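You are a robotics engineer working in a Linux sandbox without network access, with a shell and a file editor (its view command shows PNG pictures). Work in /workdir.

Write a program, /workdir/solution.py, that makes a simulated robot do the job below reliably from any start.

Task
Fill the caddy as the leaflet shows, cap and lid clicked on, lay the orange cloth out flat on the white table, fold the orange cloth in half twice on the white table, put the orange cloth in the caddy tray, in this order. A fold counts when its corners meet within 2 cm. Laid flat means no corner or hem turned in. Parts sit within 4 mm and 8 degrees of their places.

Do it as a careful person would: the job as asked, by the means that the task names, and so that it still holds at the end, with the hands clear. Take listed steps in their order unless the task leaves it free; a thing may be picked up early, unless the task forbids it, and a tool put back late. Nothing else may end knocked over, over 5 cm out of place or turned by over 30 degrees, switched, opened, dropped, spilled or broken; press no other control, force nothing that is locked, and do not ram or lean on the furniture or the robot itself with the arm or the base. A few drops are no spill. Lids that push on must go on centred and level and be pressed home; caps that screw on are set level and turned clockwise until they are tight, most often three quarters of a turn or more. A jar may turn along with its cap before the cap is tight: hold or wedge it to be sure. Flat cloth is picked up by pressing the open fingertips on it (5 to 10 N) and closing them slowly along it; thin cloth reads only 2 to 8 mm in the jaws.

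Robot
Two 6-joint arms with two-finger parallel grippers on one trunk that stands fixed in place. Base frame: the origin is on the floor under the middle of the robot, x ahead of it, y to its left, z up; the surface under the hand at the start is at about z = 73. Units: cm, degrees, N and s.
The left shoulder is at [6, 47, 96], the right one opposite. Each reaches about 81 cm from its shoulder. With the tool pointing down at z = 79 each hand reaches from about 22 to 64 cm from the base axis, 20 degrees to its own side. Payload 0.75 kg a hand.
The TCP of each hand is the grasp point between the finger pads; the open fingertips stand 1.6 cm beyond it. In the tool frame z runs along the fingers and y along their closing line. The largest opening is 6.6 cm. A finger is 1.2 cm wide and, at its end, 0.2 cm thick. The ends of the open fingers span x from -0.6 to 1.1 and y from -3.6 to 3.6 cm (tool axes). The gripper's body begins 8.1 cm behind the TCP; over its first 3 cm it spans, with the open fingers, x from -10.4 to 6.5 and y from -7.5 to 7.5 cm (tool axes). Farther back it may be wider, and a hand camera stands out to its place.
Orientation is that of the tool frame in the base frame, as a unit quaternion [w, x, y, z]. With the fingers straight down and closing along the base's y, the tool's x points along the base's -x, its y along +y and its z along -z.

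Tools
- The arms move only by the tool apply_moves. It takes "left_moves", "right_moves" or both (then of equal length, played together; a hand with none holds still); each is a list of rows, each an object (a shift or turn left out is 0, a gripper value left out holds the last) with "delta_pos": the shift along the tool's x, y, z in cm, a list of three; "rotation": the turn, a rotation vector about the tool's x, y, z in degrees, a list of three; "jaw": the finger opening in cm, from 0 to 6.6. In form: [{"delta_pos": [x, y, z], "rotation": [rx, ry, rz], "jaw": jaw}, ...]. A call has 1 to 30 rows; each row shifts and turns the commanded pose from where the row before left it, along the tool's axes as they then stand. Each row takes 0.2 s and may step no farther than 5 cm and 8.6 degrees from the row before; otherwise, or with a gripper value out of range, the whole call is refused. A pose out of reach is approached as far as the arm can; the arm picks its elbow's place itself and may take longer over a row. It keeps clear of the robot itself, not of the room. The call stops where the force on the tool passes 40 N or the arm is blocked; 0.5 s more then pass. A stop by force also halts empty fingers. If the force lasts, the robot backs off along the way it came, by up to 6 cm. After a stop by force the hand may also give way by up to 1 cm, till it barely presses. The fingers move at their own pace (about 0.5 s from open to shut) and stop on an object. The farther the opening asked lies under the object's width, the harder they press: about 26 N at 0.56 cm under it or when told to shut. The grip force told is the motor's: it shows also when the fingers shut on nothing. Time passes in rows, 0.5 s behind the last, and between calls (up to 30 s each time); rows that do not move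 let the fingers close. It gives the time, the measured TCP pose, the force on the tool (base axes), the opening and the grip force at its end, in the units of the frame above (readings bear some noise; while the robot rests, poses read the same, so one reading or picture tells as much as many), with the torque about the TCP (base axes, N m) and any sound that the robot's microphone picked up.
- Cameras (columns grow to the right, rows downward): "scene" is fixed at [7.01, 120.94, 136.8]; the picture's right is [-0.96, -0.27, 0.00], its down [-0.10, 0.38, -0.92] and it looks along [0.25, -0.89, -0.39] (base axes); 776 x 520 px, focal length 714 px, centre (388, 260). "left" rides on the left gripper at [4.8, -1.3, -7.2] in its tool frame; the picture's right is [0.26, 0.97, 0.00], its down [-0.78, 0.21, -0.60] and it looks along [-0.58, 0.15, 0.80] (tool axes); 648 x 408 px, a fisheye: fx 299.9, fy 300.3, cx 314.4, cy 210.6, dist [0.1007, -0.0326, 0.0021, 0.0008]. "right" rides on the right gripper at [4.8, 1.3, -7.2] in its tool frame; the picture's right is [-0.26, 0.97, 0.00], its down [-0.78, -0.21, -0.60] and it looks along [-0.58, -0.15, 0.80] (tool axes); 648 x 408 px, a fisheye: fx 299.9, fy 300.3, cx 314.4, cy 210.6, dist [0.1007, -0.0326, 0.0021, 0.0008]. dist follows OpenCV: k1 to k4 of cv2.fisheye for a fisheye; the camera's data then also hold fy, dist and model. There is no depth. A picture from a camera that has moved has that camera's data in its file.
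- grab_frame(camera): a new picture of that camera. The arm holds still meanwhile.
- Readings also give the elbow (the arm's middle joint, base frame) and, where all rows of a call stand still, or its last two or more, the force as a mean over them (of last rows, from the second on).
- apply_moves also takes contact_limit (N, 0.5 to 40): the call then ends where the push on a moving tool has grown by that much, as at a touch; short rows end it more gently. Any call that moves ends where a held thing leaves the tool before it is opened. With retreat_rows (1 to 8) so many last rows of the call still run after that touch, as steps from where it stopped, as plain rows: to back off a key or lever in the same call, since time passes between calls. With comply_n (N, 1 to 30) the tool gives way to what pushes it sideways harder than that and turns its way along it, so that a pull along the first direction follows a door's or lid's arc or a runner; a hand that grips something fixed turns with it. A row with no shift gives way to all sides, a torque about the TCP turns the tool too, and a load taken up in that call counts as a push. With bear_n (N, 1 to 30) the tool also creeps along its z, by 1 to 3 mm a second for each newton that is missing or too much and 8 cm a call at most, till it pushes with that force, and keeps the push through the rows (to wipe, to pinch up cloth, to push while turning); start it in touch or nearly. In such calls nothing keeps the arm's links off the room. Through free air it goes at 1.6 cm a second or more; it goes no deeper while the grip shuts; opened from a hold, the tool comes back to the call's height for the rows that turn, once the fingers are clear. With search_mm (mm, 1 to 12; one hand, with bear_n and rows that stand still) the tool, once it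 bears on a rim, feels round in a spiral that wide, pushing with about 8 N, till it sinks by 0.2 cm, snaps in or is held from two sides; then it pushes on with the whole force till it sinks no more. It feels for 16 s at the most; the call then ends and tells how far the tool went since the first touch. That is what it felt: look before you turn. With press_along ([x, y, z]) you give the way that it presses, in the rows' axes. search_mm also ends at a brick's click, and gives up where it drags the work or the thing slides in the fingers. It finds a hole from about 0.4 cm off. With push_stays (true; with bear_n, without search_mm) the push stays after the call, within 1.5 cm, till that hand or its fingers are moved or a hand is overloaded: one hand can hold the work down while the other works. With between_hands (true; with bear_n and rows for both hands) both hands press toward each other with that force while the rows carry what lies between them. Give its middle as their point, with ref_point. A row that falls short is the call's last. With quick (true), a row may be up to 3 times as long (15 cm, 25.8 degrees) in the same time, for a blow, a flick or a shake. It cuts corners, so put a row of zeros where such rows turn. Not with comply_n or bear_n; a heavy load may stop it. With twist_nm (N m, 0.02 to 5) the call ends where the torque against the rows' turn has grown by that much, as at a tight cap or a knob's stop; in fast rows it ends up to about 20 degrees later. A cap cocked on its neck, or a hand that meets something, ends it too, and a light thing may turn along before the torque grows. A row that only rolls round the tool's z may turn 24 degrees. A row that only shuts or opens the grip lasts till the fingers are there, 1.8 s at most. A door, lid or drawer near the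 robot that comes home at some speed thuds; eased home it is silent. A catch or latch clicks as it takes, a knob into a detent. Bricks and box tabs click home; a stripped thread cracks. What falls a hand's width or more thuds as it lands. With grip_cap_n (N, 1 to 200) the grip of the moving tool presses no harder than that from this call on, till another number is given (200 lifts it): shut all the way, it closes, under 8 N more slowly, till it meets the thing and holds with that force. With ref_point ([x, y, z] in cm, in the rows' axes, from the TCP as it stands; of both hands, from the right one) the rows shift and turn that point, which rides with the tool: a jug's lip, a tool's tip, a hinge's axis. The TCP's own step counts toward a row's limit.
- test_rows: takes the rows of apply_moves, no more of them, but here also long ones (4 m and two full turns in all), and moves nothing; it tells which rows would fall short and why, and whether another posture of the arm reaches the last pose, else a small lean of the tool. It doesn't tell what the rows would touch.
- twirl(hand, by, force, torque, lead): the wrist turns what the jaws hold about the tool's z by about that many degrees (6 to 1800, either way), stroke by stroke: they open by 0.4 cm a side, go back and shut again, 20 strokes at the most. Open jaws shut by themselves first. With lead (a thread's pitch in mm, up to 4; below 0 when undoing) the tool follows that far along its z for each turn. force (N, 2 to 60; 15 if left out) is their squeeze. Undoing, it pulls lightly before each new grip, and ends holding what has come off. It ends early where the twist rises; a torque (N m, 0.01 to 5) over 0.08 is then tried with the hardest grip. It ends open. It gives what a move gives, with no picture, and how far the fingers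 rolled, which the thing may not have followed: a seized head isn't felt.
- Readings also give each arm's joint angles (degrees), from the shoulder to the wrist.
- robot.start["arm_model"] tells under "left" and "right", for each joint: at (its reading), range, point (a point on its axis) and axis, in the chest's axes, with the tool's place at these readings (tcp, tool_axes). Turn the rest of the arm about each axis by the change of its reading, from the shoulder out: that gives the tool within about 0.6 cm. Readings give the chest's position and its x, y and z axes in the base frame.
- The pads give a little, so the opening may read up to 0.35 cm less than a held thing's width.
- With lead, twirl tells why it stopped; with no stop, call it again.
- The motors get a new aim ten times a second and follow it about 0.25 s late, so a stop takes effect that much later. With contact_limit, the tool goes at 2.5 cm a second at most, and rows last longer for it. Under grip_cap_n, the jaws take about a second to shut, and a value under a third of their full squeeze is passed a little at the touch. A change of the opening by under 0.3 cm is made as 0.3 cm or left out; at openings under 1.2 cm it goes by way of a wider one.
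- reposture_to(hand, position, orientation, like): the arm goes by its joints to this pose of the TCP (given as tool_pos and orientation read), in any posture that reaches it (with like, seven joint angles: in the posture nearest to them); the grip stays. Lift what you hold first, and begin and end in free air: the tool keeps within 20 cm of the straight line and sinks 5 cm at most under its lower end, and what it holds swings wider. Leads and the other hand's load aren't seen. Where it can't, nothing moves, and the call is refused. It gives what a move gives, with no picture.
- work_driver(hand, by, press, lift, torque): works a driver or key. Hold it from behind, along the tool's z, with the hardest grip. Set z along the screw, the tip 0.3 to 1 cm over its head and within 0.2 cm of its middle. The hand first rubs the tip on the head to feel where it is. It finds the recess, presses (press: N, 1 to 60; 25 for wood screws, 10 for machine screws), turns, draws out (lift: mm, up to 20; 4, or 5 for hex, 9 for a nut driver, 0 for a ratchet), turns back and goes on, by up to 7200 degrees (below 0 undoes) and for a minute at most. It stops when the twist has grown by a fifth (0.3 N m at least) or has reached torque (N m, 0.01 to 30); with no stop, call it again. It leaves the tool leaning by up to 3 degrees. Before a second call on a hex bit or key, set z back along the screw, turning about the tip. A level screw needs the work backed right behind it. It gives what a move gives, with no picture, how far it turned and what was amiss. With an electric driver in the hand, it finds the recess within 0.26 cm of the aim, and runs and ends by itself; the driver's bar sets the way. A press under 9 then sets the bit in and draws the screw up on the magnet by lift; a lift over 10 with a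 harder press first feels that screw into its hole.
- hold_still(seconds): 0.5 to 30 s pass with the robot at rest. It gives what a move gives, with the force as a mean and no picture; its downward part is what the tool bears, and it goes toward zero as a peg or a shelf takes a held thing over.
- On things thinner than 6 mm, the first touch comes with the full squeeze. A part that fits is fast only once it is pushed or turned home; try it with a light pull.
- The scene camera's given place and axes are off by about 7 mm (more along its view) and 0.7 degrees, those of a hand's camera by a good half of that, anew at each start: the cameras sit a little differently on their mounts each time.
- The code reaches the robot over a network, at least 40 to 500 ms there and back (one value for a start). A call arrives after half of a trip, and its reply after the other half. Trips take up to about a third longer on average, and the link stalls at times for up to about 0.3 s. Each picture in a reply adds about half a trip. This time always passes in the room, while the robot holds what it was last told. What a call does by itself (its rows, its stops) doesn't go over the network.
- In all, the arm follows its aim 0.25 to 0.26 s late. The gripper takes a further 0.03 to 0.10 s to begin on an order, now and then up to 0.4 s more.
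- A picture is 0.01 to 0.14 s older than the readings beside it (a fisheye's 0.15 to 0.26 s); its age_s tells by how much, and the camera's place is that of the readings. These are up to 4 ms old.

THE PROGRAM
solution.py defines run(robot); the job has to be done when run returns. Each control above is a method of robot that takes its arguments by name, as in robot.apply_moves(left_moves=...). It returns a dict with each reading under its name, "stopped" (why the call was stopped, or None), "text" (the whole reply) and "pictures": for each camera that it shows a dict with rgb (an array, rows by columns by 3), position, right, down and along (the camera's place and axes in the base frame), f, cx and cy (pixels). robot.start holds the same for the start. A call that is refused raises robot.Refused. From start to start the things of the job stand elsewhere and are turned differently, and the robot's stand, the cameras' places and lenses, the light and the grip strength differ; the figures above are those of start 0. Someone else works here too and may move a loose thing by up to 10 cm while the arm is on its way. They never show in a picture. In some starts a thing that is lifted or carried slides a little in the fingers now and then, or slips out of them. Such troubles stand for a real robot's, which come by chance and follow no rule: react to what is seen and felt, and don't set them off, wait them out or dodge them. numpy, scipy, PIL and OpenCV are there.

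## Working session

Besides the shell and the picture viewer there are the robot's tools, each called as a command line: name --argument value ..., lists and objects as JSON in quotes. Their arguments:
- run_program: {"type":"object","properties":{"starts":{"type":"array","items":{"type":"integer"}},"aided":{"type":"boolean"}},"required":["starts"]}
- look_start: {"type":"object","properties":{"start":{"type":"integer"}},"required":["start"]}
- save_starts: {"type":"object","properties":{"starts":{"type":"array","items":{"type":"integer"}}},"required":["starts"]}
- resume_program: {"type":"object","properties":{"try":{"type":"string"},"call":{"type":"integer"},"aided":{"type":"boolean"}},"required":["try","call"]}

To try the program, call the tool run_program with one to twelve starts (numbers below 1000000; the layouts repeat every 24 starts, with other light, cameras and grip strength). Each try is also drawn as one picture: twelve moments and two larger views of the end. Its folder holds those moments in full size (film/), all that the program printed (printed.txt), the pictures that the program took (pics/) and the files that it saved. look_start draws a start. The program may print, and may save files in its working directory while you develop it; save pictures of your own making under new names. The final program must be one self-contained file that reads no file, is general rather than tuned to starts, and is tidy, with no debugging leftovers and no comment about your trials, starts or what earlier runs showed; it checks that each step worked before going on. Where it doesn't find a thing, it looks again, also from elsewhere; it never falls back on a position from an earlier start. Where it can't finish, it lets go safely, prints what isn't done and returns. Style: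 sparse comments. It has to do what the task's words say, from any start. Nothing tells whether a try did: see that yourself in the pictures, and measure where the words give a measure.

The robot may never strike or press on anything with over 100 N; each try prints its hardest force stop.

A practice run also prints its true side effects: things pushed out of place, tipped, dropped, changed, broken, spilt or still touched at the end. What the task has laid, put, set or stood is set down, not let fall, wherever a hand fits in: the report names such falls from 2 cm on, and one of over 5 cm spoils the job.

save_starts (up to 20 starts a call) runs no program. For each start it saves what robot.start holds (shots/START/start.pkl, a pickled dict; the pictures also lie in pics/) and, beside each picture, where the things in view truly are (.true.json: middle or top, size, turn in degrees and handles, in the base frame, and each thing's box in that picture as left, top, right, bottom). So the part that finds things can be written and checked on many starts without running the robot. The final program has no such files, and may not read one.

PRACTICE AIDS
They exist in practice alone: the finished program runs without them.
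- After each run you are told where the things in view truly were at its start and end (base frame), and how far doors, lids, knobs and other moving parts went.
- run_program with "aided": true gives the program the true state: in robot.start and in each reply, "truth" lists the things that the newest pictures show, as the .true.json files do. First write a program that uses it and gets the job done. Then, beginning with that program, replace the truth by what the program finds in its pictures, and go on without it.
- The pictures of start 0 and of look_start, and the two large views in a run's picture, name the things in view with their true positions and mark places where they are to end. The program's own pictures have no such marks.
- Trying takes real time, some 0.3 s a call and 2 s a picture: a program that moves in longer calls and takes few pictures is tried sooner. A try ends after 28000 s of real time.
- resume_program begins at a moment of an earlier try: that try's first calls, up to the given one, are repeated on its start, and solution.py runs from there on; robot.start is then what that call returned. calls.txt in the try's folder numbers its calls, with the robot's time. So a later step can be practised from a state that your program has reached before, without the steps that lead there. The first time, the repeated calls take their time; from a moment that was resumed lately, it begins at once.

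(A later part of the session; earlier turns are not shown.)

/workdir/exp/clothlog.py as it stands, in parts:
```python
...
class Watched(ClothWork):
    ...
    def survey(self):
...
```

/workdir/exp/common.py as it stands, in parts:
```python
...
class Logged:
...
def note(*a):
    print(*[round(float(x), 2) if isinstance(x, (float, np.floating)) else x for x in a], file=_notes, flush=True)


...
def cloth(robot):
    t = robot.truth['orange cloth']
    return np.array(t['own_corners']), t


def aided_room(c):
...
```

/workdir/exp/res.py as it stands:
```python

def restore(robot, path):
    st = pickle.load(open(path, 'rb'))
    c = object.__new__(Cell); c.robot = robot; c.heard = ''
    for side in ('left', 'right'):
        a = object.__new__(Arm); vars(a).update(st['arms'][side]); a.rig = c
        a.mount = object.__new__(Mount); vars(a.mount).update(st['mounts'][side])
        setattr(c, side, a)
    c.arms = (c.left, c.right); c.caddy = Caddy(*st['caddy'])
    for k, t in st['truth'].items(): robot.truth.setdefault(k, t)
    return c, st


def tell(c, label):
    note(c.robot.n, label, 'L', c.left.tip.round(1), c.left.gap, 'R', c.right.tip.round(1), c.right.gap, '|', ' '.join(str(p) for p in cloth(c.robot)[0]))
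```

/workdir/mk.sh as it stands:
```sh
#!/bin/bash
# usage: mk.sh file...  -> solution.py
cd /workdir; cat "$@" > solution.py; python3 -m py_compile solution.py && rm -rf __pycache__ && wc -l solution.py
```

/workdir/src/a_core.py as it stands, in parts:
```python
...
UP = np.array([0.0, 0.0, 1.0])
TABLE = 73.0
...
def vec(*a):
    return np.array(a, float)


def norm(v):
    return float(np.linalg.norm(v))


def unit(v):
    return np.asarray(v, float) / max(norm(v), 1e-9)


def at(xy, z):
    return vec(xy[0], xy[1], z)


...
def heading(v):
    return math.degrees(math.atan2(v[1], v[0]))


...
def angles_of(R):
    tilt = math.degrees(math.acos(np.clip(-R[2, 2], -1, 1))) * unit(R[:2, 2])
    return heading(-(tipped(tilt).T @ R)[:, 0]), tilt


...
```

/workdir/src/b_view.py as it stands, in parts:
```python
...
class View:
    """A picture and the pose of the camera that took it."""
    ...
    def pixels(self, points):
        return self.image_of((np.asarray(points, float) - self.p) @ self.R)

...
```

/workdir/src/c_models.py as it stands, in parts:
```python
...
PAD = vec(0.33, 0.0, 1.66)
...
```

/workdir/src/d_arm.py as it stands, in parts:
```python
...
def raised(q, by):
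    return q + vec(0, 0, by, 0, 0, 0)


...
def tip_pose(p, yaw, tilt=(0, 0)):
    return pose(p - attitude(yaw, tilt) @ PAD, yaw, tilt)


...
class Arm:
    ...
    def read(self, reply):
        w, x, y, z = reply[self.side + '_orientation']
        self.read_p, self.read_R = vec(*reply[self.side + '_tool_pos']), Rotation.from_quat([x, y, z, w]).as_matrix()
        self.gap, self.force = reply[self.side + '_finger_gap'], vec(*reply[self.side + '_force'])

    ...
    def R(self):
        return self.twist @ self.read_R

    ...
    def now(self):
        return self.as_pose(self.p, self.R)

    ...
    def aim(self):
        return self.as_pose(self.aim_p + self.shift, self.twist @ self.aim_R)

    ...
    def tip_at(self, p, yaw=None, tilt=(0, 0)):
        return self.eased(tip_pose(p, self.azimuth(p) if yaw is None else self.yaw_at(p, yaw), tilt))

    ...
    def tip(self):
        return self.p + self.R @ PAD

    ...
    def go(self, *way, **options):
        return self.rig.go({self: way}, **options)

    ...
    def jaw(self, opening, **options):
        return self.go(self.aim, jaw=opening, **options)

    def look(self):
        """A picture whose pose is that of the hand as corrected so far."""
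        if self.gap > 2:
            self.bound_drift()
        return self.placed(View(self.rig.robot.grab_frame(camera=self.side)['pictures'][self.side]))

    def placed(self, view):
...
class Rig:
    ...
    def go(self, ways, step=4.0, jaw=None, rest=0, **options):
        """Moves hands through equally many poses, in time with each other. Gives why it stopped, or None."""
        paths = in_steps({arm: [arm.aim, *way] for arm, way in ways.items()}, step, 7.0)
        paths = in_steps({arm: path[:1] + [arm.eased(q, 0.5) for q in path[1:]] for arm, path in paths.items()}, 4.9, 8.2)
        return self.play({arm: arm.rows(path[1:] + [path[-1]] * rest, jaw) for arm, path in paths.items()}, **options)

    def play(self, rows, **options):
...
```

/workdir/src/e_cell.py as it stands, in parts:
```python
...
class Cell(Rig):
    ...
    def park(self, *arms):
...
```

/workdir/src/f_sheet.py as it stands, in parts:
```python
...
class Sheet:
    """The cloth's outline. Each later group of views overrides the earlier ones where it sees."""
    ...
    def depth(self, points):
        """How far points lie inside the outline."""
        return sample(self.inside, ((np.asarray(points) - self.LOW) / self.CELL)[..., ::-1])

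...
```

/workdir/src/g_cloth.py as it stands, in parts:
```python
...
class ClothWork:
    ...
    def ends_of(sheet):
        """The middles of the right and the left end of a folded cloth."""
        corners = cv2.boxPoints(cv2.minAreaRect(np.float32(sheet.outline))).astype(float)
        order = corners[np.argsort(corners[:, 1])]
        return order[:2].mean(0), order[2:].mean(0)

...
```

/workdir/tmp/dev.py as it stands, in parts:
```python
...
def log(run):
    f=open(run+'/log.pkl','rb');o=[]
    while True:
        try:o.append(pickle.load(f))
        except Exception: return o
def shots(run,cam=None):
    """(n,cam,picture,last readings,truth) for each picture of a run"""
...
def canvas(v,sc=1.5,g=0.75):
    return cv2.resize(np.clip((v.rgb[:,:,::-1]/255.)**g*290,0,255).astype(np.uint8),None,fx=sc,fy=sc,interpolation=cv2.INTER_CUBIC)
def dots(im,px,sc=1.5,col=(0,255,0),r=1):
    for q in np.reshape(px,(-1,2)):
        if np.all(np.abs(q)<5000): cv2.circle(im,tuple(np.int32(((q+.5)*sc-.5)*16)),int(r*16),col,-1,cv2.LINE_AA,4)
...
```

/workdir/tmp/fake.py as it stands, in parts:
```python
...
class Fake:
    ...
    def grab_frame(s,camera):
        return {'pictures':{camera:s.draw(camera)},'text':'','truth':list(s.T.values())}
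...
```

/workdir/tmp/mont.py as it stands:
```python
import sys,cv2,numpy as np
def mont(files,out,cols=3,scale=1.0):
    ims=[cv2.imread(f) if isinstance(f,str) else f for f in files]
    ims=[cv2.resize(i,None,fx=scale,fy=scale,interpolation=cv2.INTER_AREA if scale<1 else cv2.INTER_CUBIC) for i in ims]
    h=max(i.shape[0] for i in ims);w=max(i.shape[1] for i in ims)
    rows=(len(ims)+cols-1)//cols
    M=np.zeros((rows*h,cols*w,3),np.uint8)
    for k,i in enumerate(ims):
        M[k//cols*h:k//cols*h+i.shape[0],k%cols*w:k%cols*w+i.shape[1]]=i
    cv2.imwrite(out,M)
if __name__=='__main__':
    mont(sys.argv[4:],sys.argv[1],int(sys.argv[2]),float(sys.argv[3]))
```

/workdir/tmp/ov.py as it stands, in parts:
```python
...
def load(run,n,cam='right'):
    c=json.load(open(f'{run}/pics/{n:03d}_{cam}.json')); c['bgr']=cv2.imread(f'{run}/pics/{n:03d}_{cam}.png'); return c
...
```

resume_program --try "011_start3" --call 114 --aided true

```text
start 3: the program ran to its end; ended at 334 s after 72 calls; force stops 0; side effects: care spray on the floor; care cap on the floor; picture: runs/013_start3/film.png
truly, at the start (base frame, cm): screen spray middle [38.6, -0.6, 77.8], turned -166.0 degrees; dust brush middle [35.6, -30.5, 79.1], turned -90.0 degrees; putty tin middle [36.0, -37.6, 74.8], turned -133.0 degrees; spray cap middle [44.0, -13.2, 74.5], turned -169.0 degrees; putty lid middle [34.1, -23.5, 73.6], turned 7.0 degrees; orange cloth middle [55.2, -5.3, 75.1], its own corners [[46.6, -1.1, 73.1], [49.5, -5.8, 73.1], [62.3, -12.0, 73.1], [53.9, 0.9, 73.1]], 22% lying open; white table top [61.8, 23.0, 73.0], turned -90.0 degrees; caddy tray top [50.3, -30.0, 73.6], turned -90.0 degrees; brush stand middle [35.6, -30.5, 74.2], turned -90.0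 degrees; cleaning caddy middle [53.2, -30.0, 74.8], turned -90.0 degrees
truly, at the end (base frame, cm): screen spray middle [24.8, -8.8, 1.6], turned 169.0 degrees; dust brush middle [35.6, -30.5, 79.1], turned -90.0 degrees; putty tin middle [36.0, -37.6, 74.8], turned -133.0 degrees; spray cap middle [31.6, -11.4, 1.5], turned 101.0 degrees; putty lid middle [34.1, -23.5, 73.6], turned 7.0 degrees; orange cloth middle [40.3, -3.2, 73.6], its own corners [[36.3, 11.3, 73.1], [33.6, -15.8, 73.1], [33.5, -14.1, 73.3], [35.9, 9.5, 73.2]], 45% lying open; white table top [61.8, 23.0, 73.0], turned -90.0 degrees; caddy tray top [50.3, -30.0, 73.6], turned -90.0 degrees; cleaning caddy middle [53.2, -30.0, 74.8], turned -90.0 degrees; brush stand middle [35.6, -30.5, 74.2], turned -90.0 degrees; green t-shirt middle [55.2, 44.1, 76.5], its own corners (two of the hem, then the upper outer ends) [[57.6, 38.1, 73.1], [52.9, 43.2, 73.1], [56.2, 54.9, 73.1], [59.1, 46.6, 73.1]], the middle of its top edge [57.4, 45.7, 80.7], 17% lying open; leaflet middle [77.7, -20.1, 86.3], turned -89.0 degrees; folded green t-shirt middle [48.3, 76.2, 76.1], turned -89.0 degrees
```

```bash
cd /workdir; d=$(ls -d runs/* | tail -1); echo $d; cat $d/notes.txt; ls $d/pics/*.png | tail -30 | xargs -n1 basename | tr '\n' ' '
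```

```text
runs/013_start3
5 interior L [30.4 44.  98.2] 6.56 R [38.8 -2.3 73.2] 6.6 | [35.3 12.4 73.6] [ 36.2 -14.6  73.1] [ 36.8 -13.9  73.3] [35.8 10.1 73.3]
7   jaw 4.5 L [30.4 44.1 98.2] 6.56 R [38.8 -2.2 73.2] 4.49 | [34.8 11.3 73.6] [ 35.5 -13.   73.1] [ 36.1 -12.4  73.2] [35.4  9.1 73.3]
9   jaw 2.5 L [30.4 44.1 98.2] 6.56 R [38.9 -2.1 73.2] 2.47 | [34.3 10.4 73.6] [ 34.8 -11.8  73.1] [ 35.5 -11.3  73.2] [35.1  8.3 73.3]
11   jaw 1.2 L [30.4 44.1 98.2] 6.56 R [38.9 -2.1 73.2] 1.21 | [34.3 10.4 73.6] [ 34.  -10.7  73.1] [ 34.8 -10.4  73.2] [35.   8.2 73.2]
13   jaw 0.0 L [30.4 44.1 98.2] 6.56 R [38.8 -2.1 73.2] 0.24 | [34.4 10.7 73.6] [33.3 -9.9 73.1] [33.9 -9.3 73.2] [35.   8.4 73.2]
15   lifted L [30.4 44.1 98.2] 6.56 R [38.2 -3.  77.9] 0.24 | [33.6  9.  73.7] [32.1 -7.8 73.1] [32.8 -7.3 73.2] [34.1  6.4 73.2]
18   released L [30.4 44.1 98.2] 6.56 R [38.4 -2.8 80.9] 6.56 | [35.1 13.1 73.6] [ 32.7 -10.8  73.1] [ 34.3 -11.7  73.1] [35.4 10.6 73.4]
23 outer finger outside L [30.4 44.1 98.2] 6.56 R [38.9 -9.7 73.1] 6.56 | [35.1 13.1 73.6] [ 32.7 -10.8  73.1] [ 34.2 -11.8  73.1] [35.4 10.6 73.4]
25   jaw 4.5 L [30.4 44.1 98.2] 6.56 R [39.1 -9.5 73.1] 4.52 | [35.2 13.  73.6] [ 33.3 -11.8  73.1] [ 34.8 -12.1  73.6] [35.4 10.5 73.4]
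27   jaw 2.5 L [30.4 44.1 98.2] 6.56 R [39.2 -9.2 73.1] 2.38 | [35.3 12.7 73.6] [ 35.1 -12.1  73.1] [ 35.7 -11.4  75.3] [35.5 10.2 73.3]
28 STOP stopped in row 2 (right hand): the held thing left the tool; the commanded pose is now the
29   jaw 1.2 L [30.4 44.1 98.2] 6.56 R [39.1 -9.1 73.2] 1.09 | [35.3 12.4 73.7] [ 35.4 -11.2  74.9] [ 35.8 -10.5  76.4] [35.5 10.1 73.3]
31   jaw 0.0 L [30.4 44.1 98.2] 6.56 R [39.5 -8.7 73.2] 0.24 | [35.1 12.2 73.7] [ 36.2 -11.2  75. ] [ 35.8 -10.1  76.1] [35.1  9.8 73.3]
33   lifted L [30.4 44.1 98.2] 6.56 R [38.6 -9.9 78.4] 0.24 | [34.6 10.3 73.7] [ 35.2 -12.3  80.4] [ 34.9 -11.   81.6] [34.7  7.9 73.3]
36   released L [30.4 44.1 98.2] 6.56 R [38.7 -9.8 81.3] 6.6 | [34.7 10.  73.6] [ 35.5 -15.9  73.1] [ 33.8 -13.5  74.5] [34.7  7.7 73.3]
40 scoop L [40.3 10.3 73.5] 3.94 R [ 30.9 -44.   98.4] 6.6 | [34.7 10.  73.6] [ 35.5 -15.9  73.1] [ 33.8 -13.5  74.5] [34.7  7.7 73.3]
42   slid L [40.9  9.2 73.5] 3.96 R [ 30.9 -44.   98.3] 6.6 | [34.7 10.  73.6] [ 35.5 -15.9  73.1] [ 33.8 -13.5  74.5] [34.7  7.7 73.3]
44   slid L [41.   7.8 73.5] 3.96 R [ 30.8 -44.   98.3] 6.6 | [34.7 10.  73.6] [ 35.5 -15.9  73.1] [ 33.8 -13.5  74.5] [34.7  7.7 73.3]
46   slid L [41.   6.3 73.6] 3.96 R [ 30.8 -44.   98.3] 6.6 | [34.9 10.2 73.1] [ 35.5 -15.9  73.1] [ 33.8 -13.5  74.5] [34.8  7.7 73.2]
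48   shut L [40.3  5.5 73.5] 0.2 R [ 30.8 -44.   98.3] 6.6 | [35.2  9.8 73.5] [ 35.5 -16.1  73.1] [ 33.8 -13.7  74.4] [34.9  7.3 73.5]
50   lifted L [40.2  5.5 79.4] 0.2 R [ 30.8 -44.   98.3] 6.6 | [37.5 10.6 77.7] [ 34.5 -14.8  73.1] [ 33.5 -12.5  74.5] [36.2  8.9 77.7]
spine 45.93
61 across spine L [30.3 43.4 98.5] 3.01 R [44.2 -6.  73.2] 5.02 | [34.9 11.9 73.1] [ 34.5 -14.8  73.1] [ 33.5 -12.4  74.4] [34.7 10.2 73.2]
63   jaw 3.0 L [30.2 43.4 98.5] 3.01 R [44.3 -5.9 73.2] 3.01 | [34.7 11.6 73.1] [ 35.1 -14.7  73.1] [ 34.3 -12.2  74.4] [34.6  9.8 73.2]
65   jaw 1.2 L [30.2 43.4 98.5] 3.01 R [44.6 -5.9 73.2] 1.09 | [34.7 11.2 73.1] [ 35.7 -14.9  73.1] [ 35.3 -12.5  74.1] [34.7  9.4 73.2]
67   jaw 0.0 L [30.2 43.4 98.5] 3.01 R [44.6 -6.  73.2] 0.83 | [34.7 11.2 73.1] [ 35.7 -14.9  73.1] [ 35.4 -12.5  74.1] [34.7  9.3 73.2]
69   lifted L [30.2 43.4 98.5] 3.01 R [43.9 -6.8 78.1] 0.8 | [36.2 10.6 73.1] [ 35.6 -16.1  73.1] [ 35.4 -14.1  73.3] [36.   8.8 73.2]
72   released L [30.2 43.4 98.5] 3.01 R [43.8 -6.9 80.8] 4.96 | [36.3 11.3 73.1] [ 33.6 -15.8  73.1] [ 33.5 -14.1  73.3] [35.9  9.5 73.2]
148_right.png 151_right.png 153_right.png 155_right.png 157_right.png 160_right.png 164_right.png 168_right.png 171_right.png 173_right.png 175_right.png 177_right.png 179_right.png 187_left.png 189_left.png 191_left.png 193_left.png 195_left.png 197_left.png 205_right.png 209_right.png 212_right.png 214_right.png 216_right.png 218_right.png 
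```

```bash
cd /workdir; python3 - <<'E'
import cv2,numpy as np,sys,glob,os
sys.path.insert(0,'tmp')
from mont import mont
d='runs/013_start3/pics/'
fs=sorted([f for f in glob.glob(d+'*.png') if int(os.path.basename(f).split('_')[0])>=148],key=lambda f:int(os.path.basename(f).split('_')[0]))
def g(f):
    im=cv2.imread(f)[0:300,110:530].astype(np.float32); im=np.clip((im/255)**0.8*280,0,255).astype(np.uint8)
    cv2.putText(im,os.path.basename(f)[:5],(5,290),0,.6,(0,255,255),2); return im
mont([g(f) for f in fs[:13]],'tmp/m.png',4,1)
mont([g(f) for f in fs[13:]],'tmp/m2.png',4,1)
E
```

```text
(no output)
```

View /workdir/tmp/m.png

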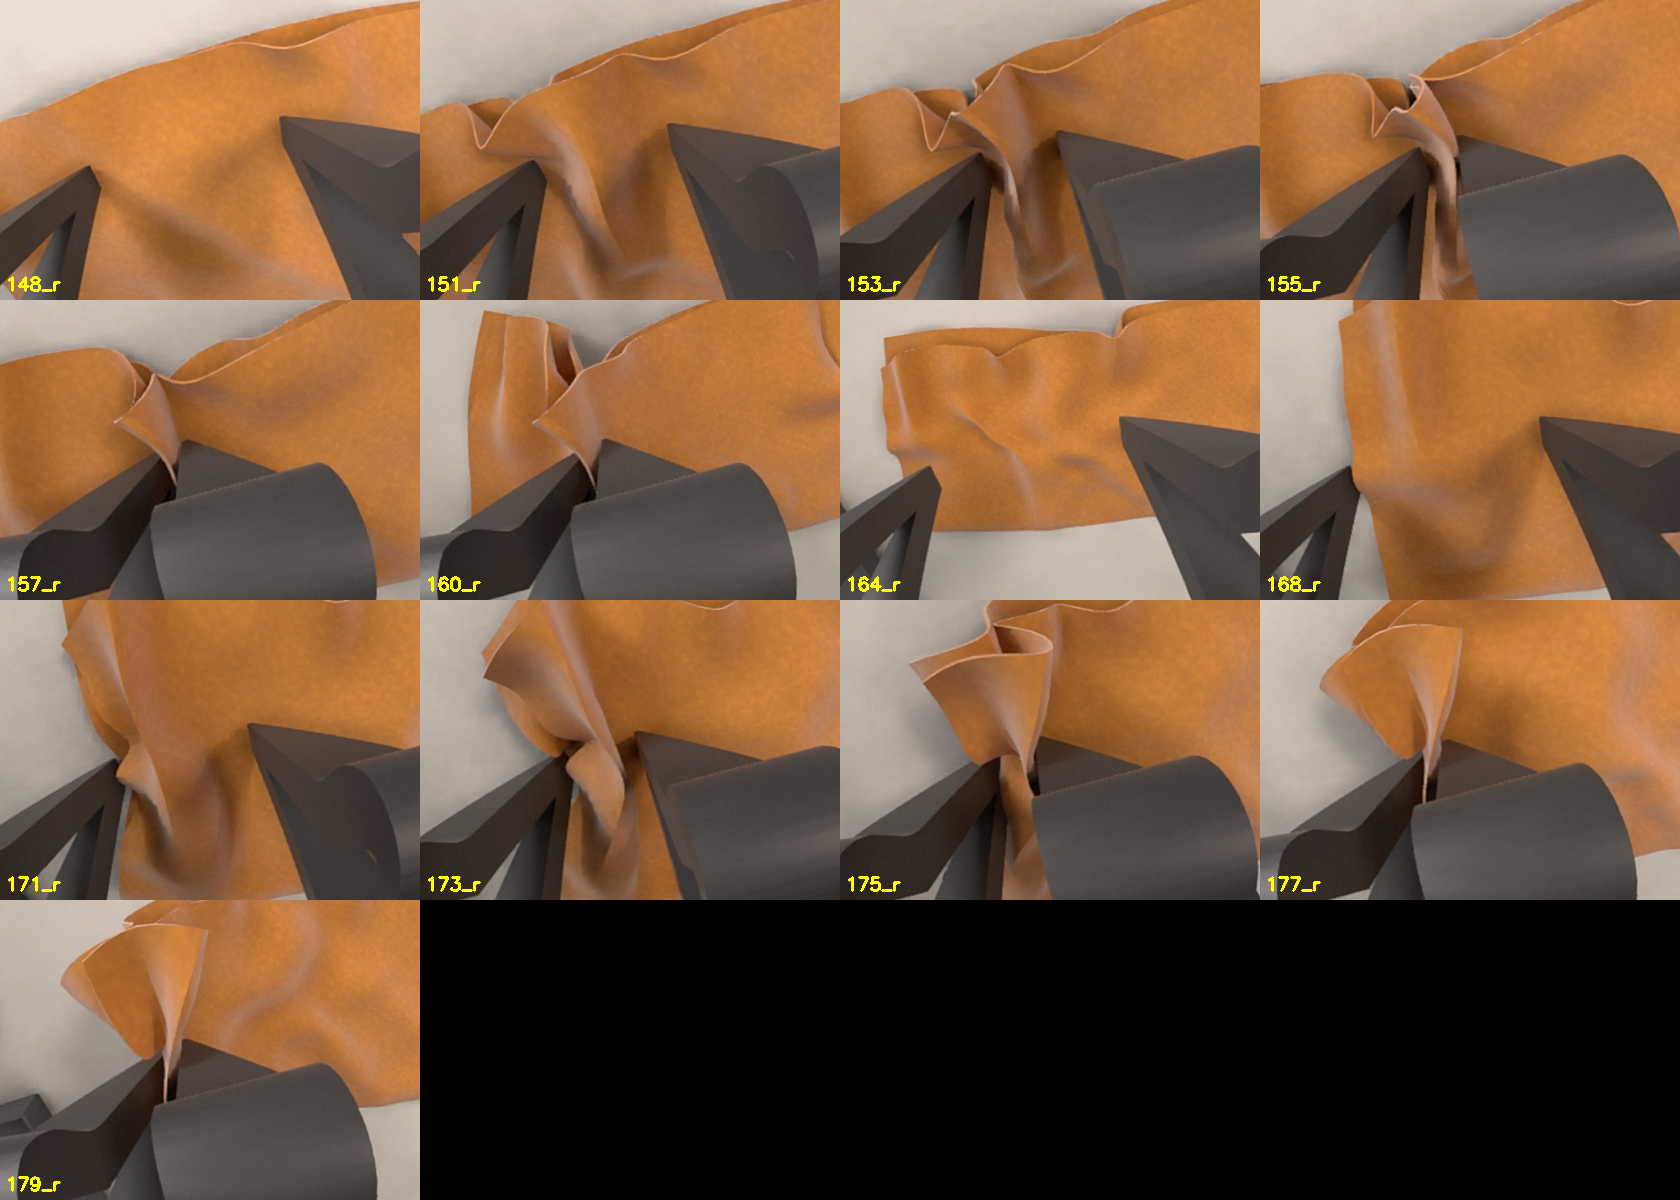

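View /workdir/tmp/m2.png

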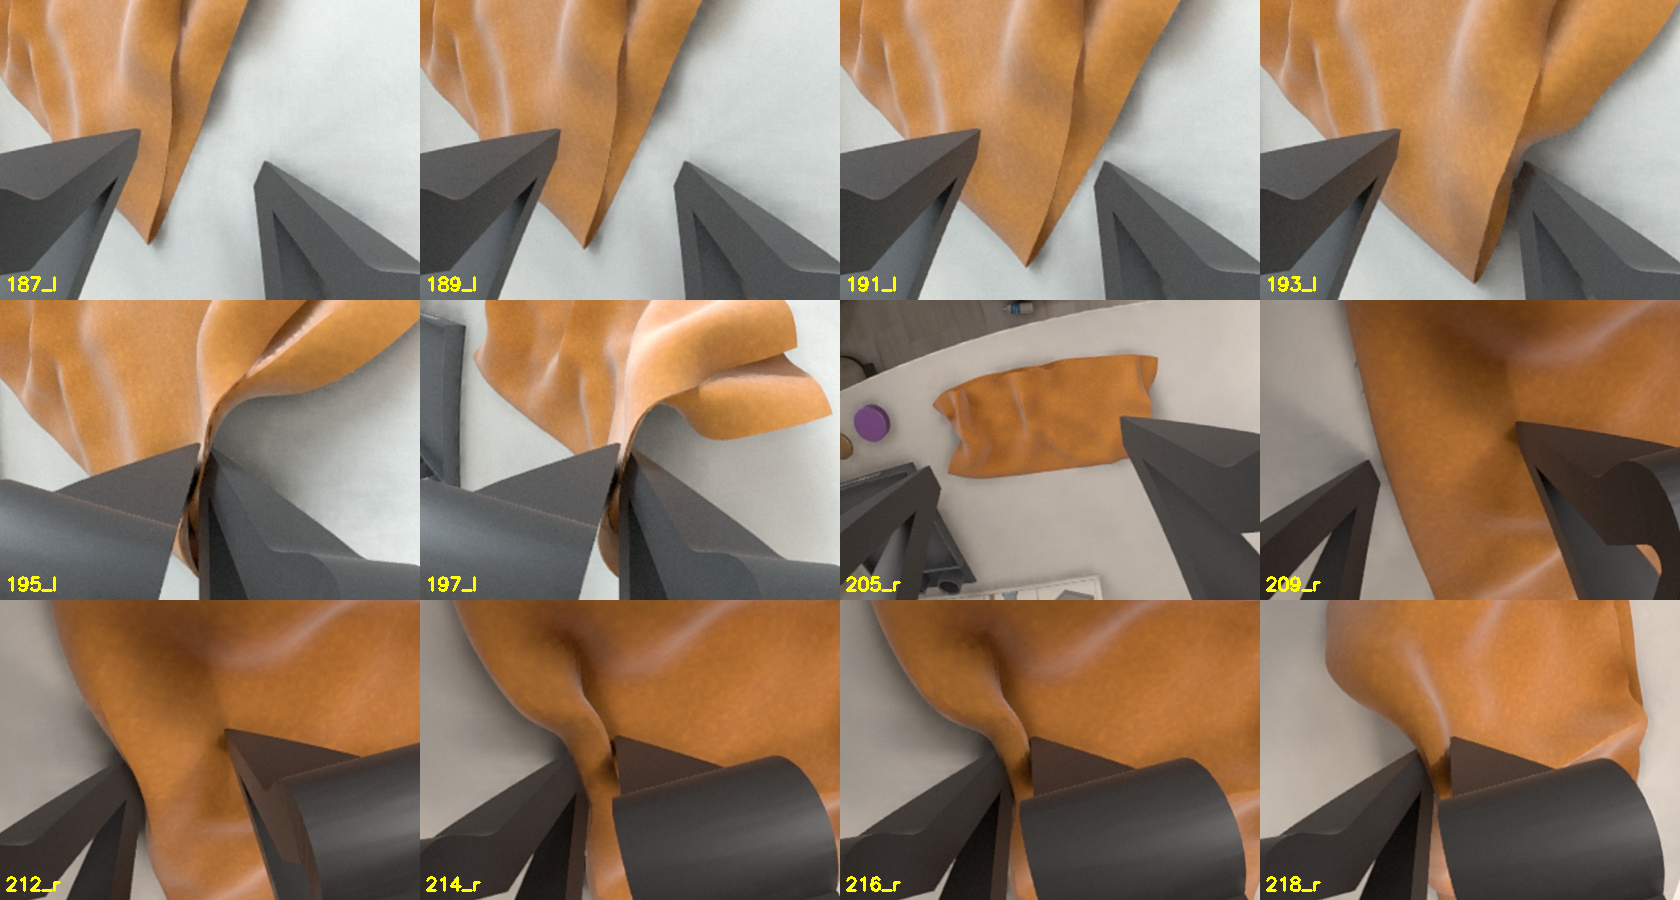

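```bash
cd /workdir
cat > tmp/q1.py <<'E'
exec(open('/workdir/tmp/dev.py').read())
L=log('runs/013_start3')
st=pickle.load(open('runs/011_start3/state048.pkl','rb')); tw=st['arms']['left']['twist']
for e in L[38:52]:
    r=e[3]
    if 'left_orientation' not in r: continue
    w,x,y,z=r['left_orientation']; R=tw@Rotation.from_quat([x,y,z,w]).as_matrix(); p=vec(*r['left_tool_pos']); g=r['left_finger_gap']
    print(e[0],r['time'],p,angles_of(R),'tips',p+R@(PAD+[0,g/2+.2,0]),p+R@(PAD-[0,g/2+.2,0]),r['left_force'],r.get('left_mean force'),g, r['left_joint angles'])
print(L[40][3]['text'][:300])
E
python3 tmp/q1.py
```

```text
38 292.8 [40.89 11.09 76.23] (-0.011770815419640188, array([ -0.96, -34.63])) tips [40.52 11.94 73.63] [40.54  8.35 76.11] [-0.2, 0.9, 1.2] None 3.96 [34.5, 38.8, 0.0, 102.8, 66.0, 32.6, -25.5]
39 294.5 [40.69 11.22 74.87] (0.10956123016367769, array([ -1.16, -34.53])) tips [40.31 12.07 72.28] [40.35  8.49 74.74] [-4.1, 3.8, 5.8] [-2.05, 1.67, 2.6] 3.94 [34.5, 40.6, 0.0, 102.7, 68.1, 32.1, -27.9]
41 296.3 [41.25 10.13 74.89] (0.5736484291185184, array([ -0.43, -34.35])) tips [40.88 10.99 72.29] [40.93  7.39 74.75] [-3.1, 5.3, 2.9] None 3.96 [35.5, 41.6, 0.0, 100.4, 66.9, 31.5, -25.2]
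43 298.0 [41.33  8.66 74.91] (0.8132397456232784, array([ -0.35, -34.35])) tips [40.96  9.52 72.31] [41.03  5.92 74.77] [-2.0, 4.3, 3.0] None 3.96 [37.0, 42.6, 0.0, 98.0, 65.4, 30.9, -21.8]
45 299.7 [41.37  7.17 74.93] (0.9261873652092404, array([ -0.21, -34.23])) tips [41.    8.03 72.34] [41.07  4.43 74.79] [-1.6, 5.1, 4.0] None 3.96 [38.6, 43.7, 0.0, 95.4, 63.6, 30.6, -18.4]
47 301.7 [40.63  6.35 74.88] (0.09728540440649791, array([ -0.7 , -34.37])) tips [40.28  5.66 73.34] [40.28  5.17 73.68] [-1.1, -0.1, 1.0] [-1.5, 1.82, 2.09] 0.2 [39.8, 43.8, 0.0, 95.3, 63.9, 30.3, -18.3]
49 303.2 [40.53  6.41 80.78] (0.09483440505930753, array([ -1.18, -33.91])) tips [40.17  5.73 79.24] [40.17  5.24 79.58] [3.6, -2.6, -3.0] None 0.2 [39.8, 35.9, 0.0, 95.8, 52.7, 34.6, -5.3]
51 304.6 [40.4   6.47 75.84] (-0.02106570482630554, array([ -0.97, -34.27])) tips [40.04  5.79 74.3 ] [40.04  5.29 74.64] [-1.9, 1.6, 1.8] None 0.2 [39.8, 42.2, 0.0, 96.1, 62.1, 30.9, -16.4]
taken
```

```bash
cd /workdir; cat >> tmp/dev.py <<'E'
def resumed_views(run, state):
    """views of a resumed run, placed with the calibration in a state file"""
    st=pickle.load(open(state,'rb')); arms={}
    for side in ('left','right'):
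        a=object.__new__(Arm); vars(a).update(st['arms'][side]); a.mount=object.__new__(Mount); vars(a.mount).update(st['mounts'][side]); arms[side]=a
    out=[]
    for n,cam,p,r,T in shots(run):
        if cam=='scene' or r is None: continue
        a=arms[cam]; a.read(r); v=a.placed(View(p)); v.n=n; v.cam=cam; v.T=T; v.gap=a.gap; out.append(v)
    return out
E
cat > tmp/q1.py <<'E'
exec(open('/workdir/tmp/dev.py').read())
V=resumed_views('runs/013_start3','runs/011_start3/state048.pkl'); ims=[]
for v in V:
    if v.n in (187,193,197,164,179,205):
        im=canvas(v,1.2); dots(im,v.pixels(np.array(v.T['orange cloth']['own_corners'])),1.2,(255,0,0),3)
        tips=[v.tool_p+v.tool_R@(PAD+[0,s*v.gap/2,0]) for s in (-1,1)]
        dots(im,v.pixels(np.array(tips)),1.2,(0,255,0),2); ims.append(im)
mont(ims,'tmp/m.png',2,1)
E
python3 tmp/q1.py
```

```text
(no output)
```

View /workdir/tmp/m.png

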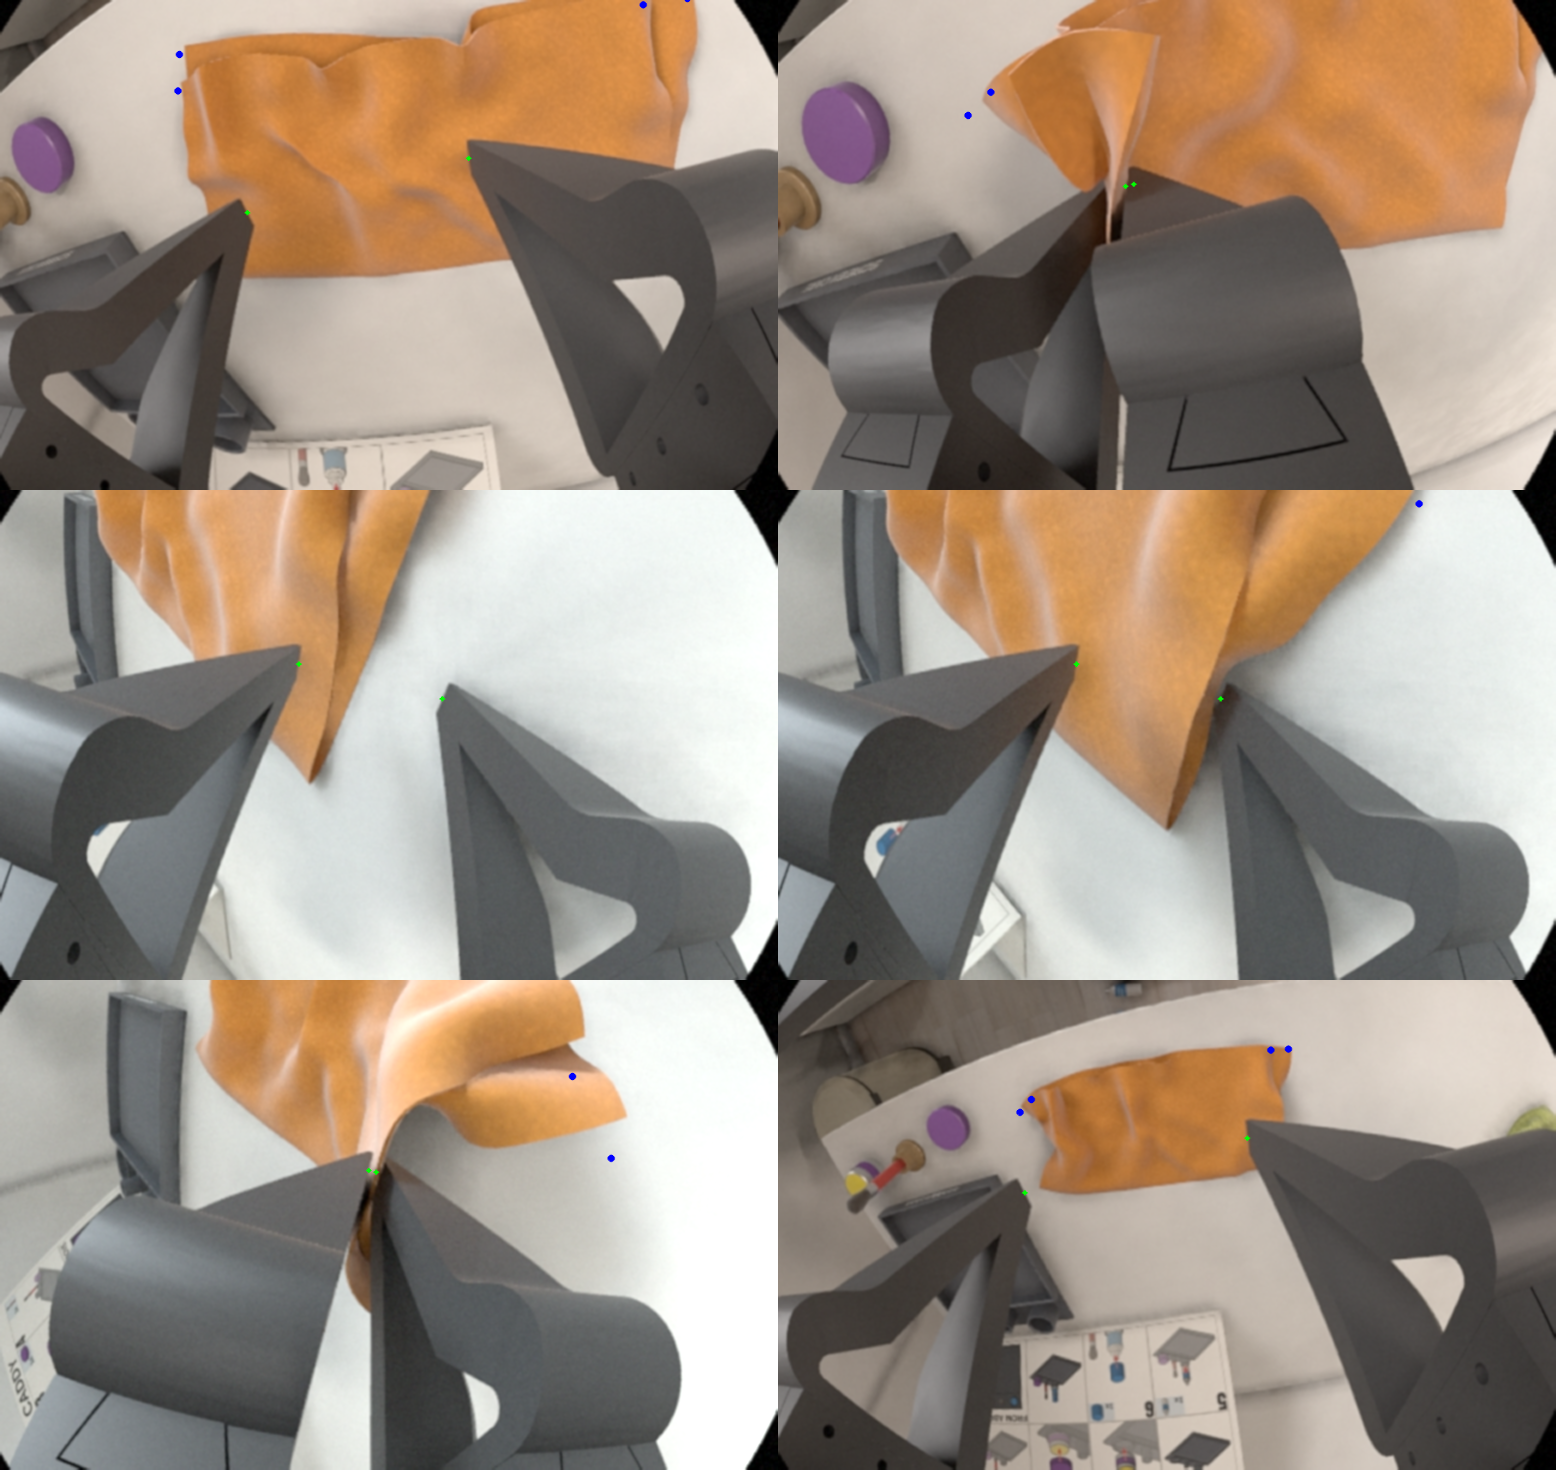

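```bash
cd /workdir; cat > exp/scoop.py <<'E'

def scoop_pose(p, way, yaw, lean, opening):
    rad = math.radians(lean)
    return tip_pose(at(p, TABLE) + opening / 2 * at(math.cos(rad) * way, math.sin(rad)), yaw, lean * way)


def lower_tip(arm):
    return min((arm.tip + s * arm.gap / 2 * arm.R[:, 1] for s in (-1, 1)), key=lambda p: p[2])


def press(c, arm, rows, force):
    return c.play({arm: rows}, bear_n=force, press_along=(-UP @ arm.R).tolist())


def scoop(c, arm, p, way, yaw, lean=32, force=4, depth=1.2, opening=3.5, step=0.4, pics=True):
    q = scoop_pose(p - 1.8 * way, way, yaw, lean, opening)
    arm.go(raised(q, max(8, min(14, arm.aim[2] - q[2]))), raised(q, 4), raised(q, 1.0), jaw=opening, step=4.8)
    press(c, arm, [{}] * 6, force)
    finger = lower_tip(arm)
    sheet = Sheet([arm.look()], level=finger[2] + 0.15)
    s = np.arange(0, 6, 0.1); inside = sheet.depth(finger[:2] + s[:, None] * way) > 0
    far = s[inside.argmax()] if inside.any() else 1.8
    n = int((far + depth) / step) + 1
    press(c, arm, [{'delta_pos': (at(way, 0) * (far + depth + 0.3) / n @ arm.R).tolist()}] * n + [{}], force)
    if pics: arm.look()
    tell(c, 'SCOOP %s lean %d F %d z %.2f far %.1f slid %.1f' % (arm.side[0], lean, force, finger[2], far, (lower_tip(arm) - finger)[:2] @ way))
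    arm.jaw(0, rest=3)
    if pics: arm.look()
    tell(c, '   shut')
    return arm.now


def unscoop(c, ways):
    c.go({arm: [arm.aim] for arm in ways}, jaw=1.5)
    c.go({arm: [arm.aim + np.r_[-2.5 * way, 0.3, 0, 0, 0], arm.aim + np.r_[-4 * way, 3, 0, 0, 0], arm.aim + np.r_[-4 * way, 8, 0, 0, 0]] for arm, way in ways.items()}, step=1.5)
E
cat > exp/f3.py <<'E'

def run(robot):
    robot = Logged(robot)
    c, st = restore(robot, '/workdir/runs/010_start3/state068.pkl')
    aided_room(c)
    w = Watched(c); vars(w).update(st['work'])
    L, R = c.arms
    tell(c, 'begin')
    for arm, x, lean, force, step in ((L, 56, 32, 4, 0.4), (L, 50, 20, 4, 0.4), (L, 44, 42, 4, 0.4), (R, 56, 32, 9, 0.4), (R, 50, 20, 9, 0.4), (R, 44, 32, 2, 1.0)):
        C = cloth(robot)[0]; a, b = (C[3], C[0]) if arm is L else (C[2], C[1])
        p = vec(x, np.interp(x, (a[0], b[0]), (a[1], b[1]))); way = vec(0, -arm.sign)
        q = scoop(c, arm, p, way, 0, lean, force, step=step)
        arm.go(raised(q, 3)); tell(c, '   lifted'); arm.go(q)
        unscoop(c, {arm: way}); tell(c, '   released')
    sheet = w.survey()
    C = cloth(robot)[0][:, :2]; near = C[[3, 2]]; way = unit(C[:2].mean(0) - near.mean(0))
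    held = {}
    for arm, p, o in zip(c.arms, near, near[::-1]):
        held[arm] = scoop(c, arm, p + 1.5 * unit(o - p), way, heading(way) - 90 * arm.sign)
    span = norm(L.tip - R.tip) - 0.3; y0 = (L.tip[1] + R.tip[1]) / 2; x0 = L.tip[0]; z0 = (L.tip[2] + R.tip[2]) / 2
    def both(x, y, z, lean=32):
        c.go({arm: [arm.tip_at(vec(x, y + arm.sign * span / 2, z0 + z), -90 * arm.sign, (lean, 0))] for arm in c.arms}, step=3)
        tell(c, 'x %.1f z %.1f' % (x, z))
    both(x0 + 2, y0, 6); both(x0 + 4, y0, 16); both(x0 + 2, y0, 27, 15)
    X, Y = 35, 11
    both(X - 3, Y, 27, 0); robot.grab_frame(camera='scene')
    for s, z, lean in ((-2, 24, 0), (1, 21.5, 0), (5, 19, 0), (10, 15.5, 10), (11.5, 12, 25), (9, 9, 32), (5, 5.5, 32), (1.5, 2.5, 32)):
        both(X + s, Y, z, lean)
    robot.grab_frame(camera='scene'); L.look(); R.look()
    C = cloth(robot)[0]
    c.go({L: [L.aim + np.r_[(C[0] - C[3])[:2], -1, 0, 0, 0]], R: [R.aim + np.r_[(C[1] - C[2])[:2], -1, 0, 0, 0]]}, step=1.5); tell(c, 'aligned'); L.look(); R.look()
    c.go({arm: [raised(arm.aim, z0 - arm.tip[2])] for arm in c.arms}); tell(c, 'down')
    unscoop(c, {arm: vec(1, 0) for arm in c.arms}); tell(c, 'released')
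    w.y = 8; w.middle = vec(41, 11)
    sheet = w.survey()
    c.park(R)
    C = cloth(robot)[0][:, :2]; ends = w.ends_of(sheet); note('ends', ends)
    left = (C[0] + C[3]) / 2 + (6, 0); right = (C[1] + C[2]) / 2 + (6, 0); way = unit(right - left)
    q = scoop(c, L, left, way, heading(way) + 90)
    p0 = L.tip; span = norm(right - left) - 2 * 1.8
    for s, z, lean in ((0.03, 3, 32), (0.15, 7, 25), (0.35, 10, 15), (0.55, 10.5, 0), (0.72, 8, -10), (0.87, 4.5, -15), (0.97, 2, -20), (1, 0, -20)):
        L.go(L.tip_at(p0 + at(s * span * way, z), q[3], lean * way), step=2.5); tell(c, 'page %.2f lean %d' % (s, L.now[4:] @ way))
        if s in (0.35, 0.72, 0.97, 1): L.look(); robot.grab_frame(camera='scene')
    unscoop(c, {L: -way}); tell(c, 'released')
    w.survey()
E
./mk.sh src/*.py exp/common.py exp/clothlog.py exp/res.py exp/scoop.py exp/f3.py
```

```text
1470 solution.py
```

resume_program --try "010_start3" --call 67 --aided true

```text
start 3: the program crashed; ended at 323 s after 140 calls; force stops 0; side effects: care spray on the floor; care cap on the floor; picture: runs/014_start3/film.png
truly, at the start (base frame, cm): screen spray middle [38.6, -0.6, 77.8], turned -166.0 degrees; dust brush middle [35.6, -30.5, 79.1], turned -90.0 degrees; putty tin middle [36.0, -37.6, 74.8], turned -133.0 degrees; spray cap middle [44.0, -13.2, 74.5], turned -169.0 degrees; putty lid middle [34.1, -23.5, 73.6], turned 7.0 degrees; orange cloth middle [55.2, -5.3, 75.1], its own corners [[46.6, -1.1, 73.1], [49.5, -5.8, 73.1], [62.3, -12.0, 73.1], [53.9, 0.9, 73.1]], 22% lying open; white table top [61.8, 23.0, 73.0], turned -90.0 degrees; caddy tray top [50.3, -30.0, 73.6], turned -90.0 degrees; brush stand middle [35.6, -30.5, 74.2], turned -90.0 degrees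; cleaning caddy middle [53.2, -30.0, 74.8], turned -90.0 degrees
truly, at the end (base frame, cm): screen spray middle [24.8, -8.8, 1.6], turned 169.0 degrees; dust brush middle [35.6, -30.5, 79.1], turned -90.0 degrees; putty tin middle [36.0, -37.6, 74.8], turned -133.0 degrees; spray cap middle [31.6, -11.4, 1.5], turned 101.0 degrees; putty lid middle [34.1, -23.5, 73.6], turned 7.0 degrees; orange cloth middle [39.3, 9.7, 73.4], its own corners [[32.0, 22.3, 73.2], [36.1, -4.7, 73.1], [33.4, -3.6, 73.1], [32.1, 23.5, 73.4]], 49% lying open; white table top [61.8, 23.0, 73.0], turned -90.0 degrees; caddy tray top [50.3, -30.0, 73.6], turned -90.0 degrees; brush stand middle [35.6, -30.5, 74.2], turned -90.0 degrees; cleaning caddy middle [53.2, -30.0, 74.8], turned -90.0 degrees; green t-shirt middle [55.2, 44.1, 76.5], its own corners (two of the hem, then the upper outer ends) [[57.6, 38.1, 73.1], [52.9, 43.2, 73.1], [56.2, 54.9, 73.1], [59.1, 46.6, 73.1]], the middle of its top edge [57.4, 45.7, 80.7], 17% lying open
Traceback (most recent call last):
  File "solution.py", line 1470, in run
    w.survey()
    ~~~~~~~~^^
  File "solution.py", line 1345, in survey
    S = super().survey(); robot = self.cell.robot
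  File "solution.py", line 939, in survey
    raise Trouble('the cloth was not found')
<run_path>.Trouble: the cloth was not found
```

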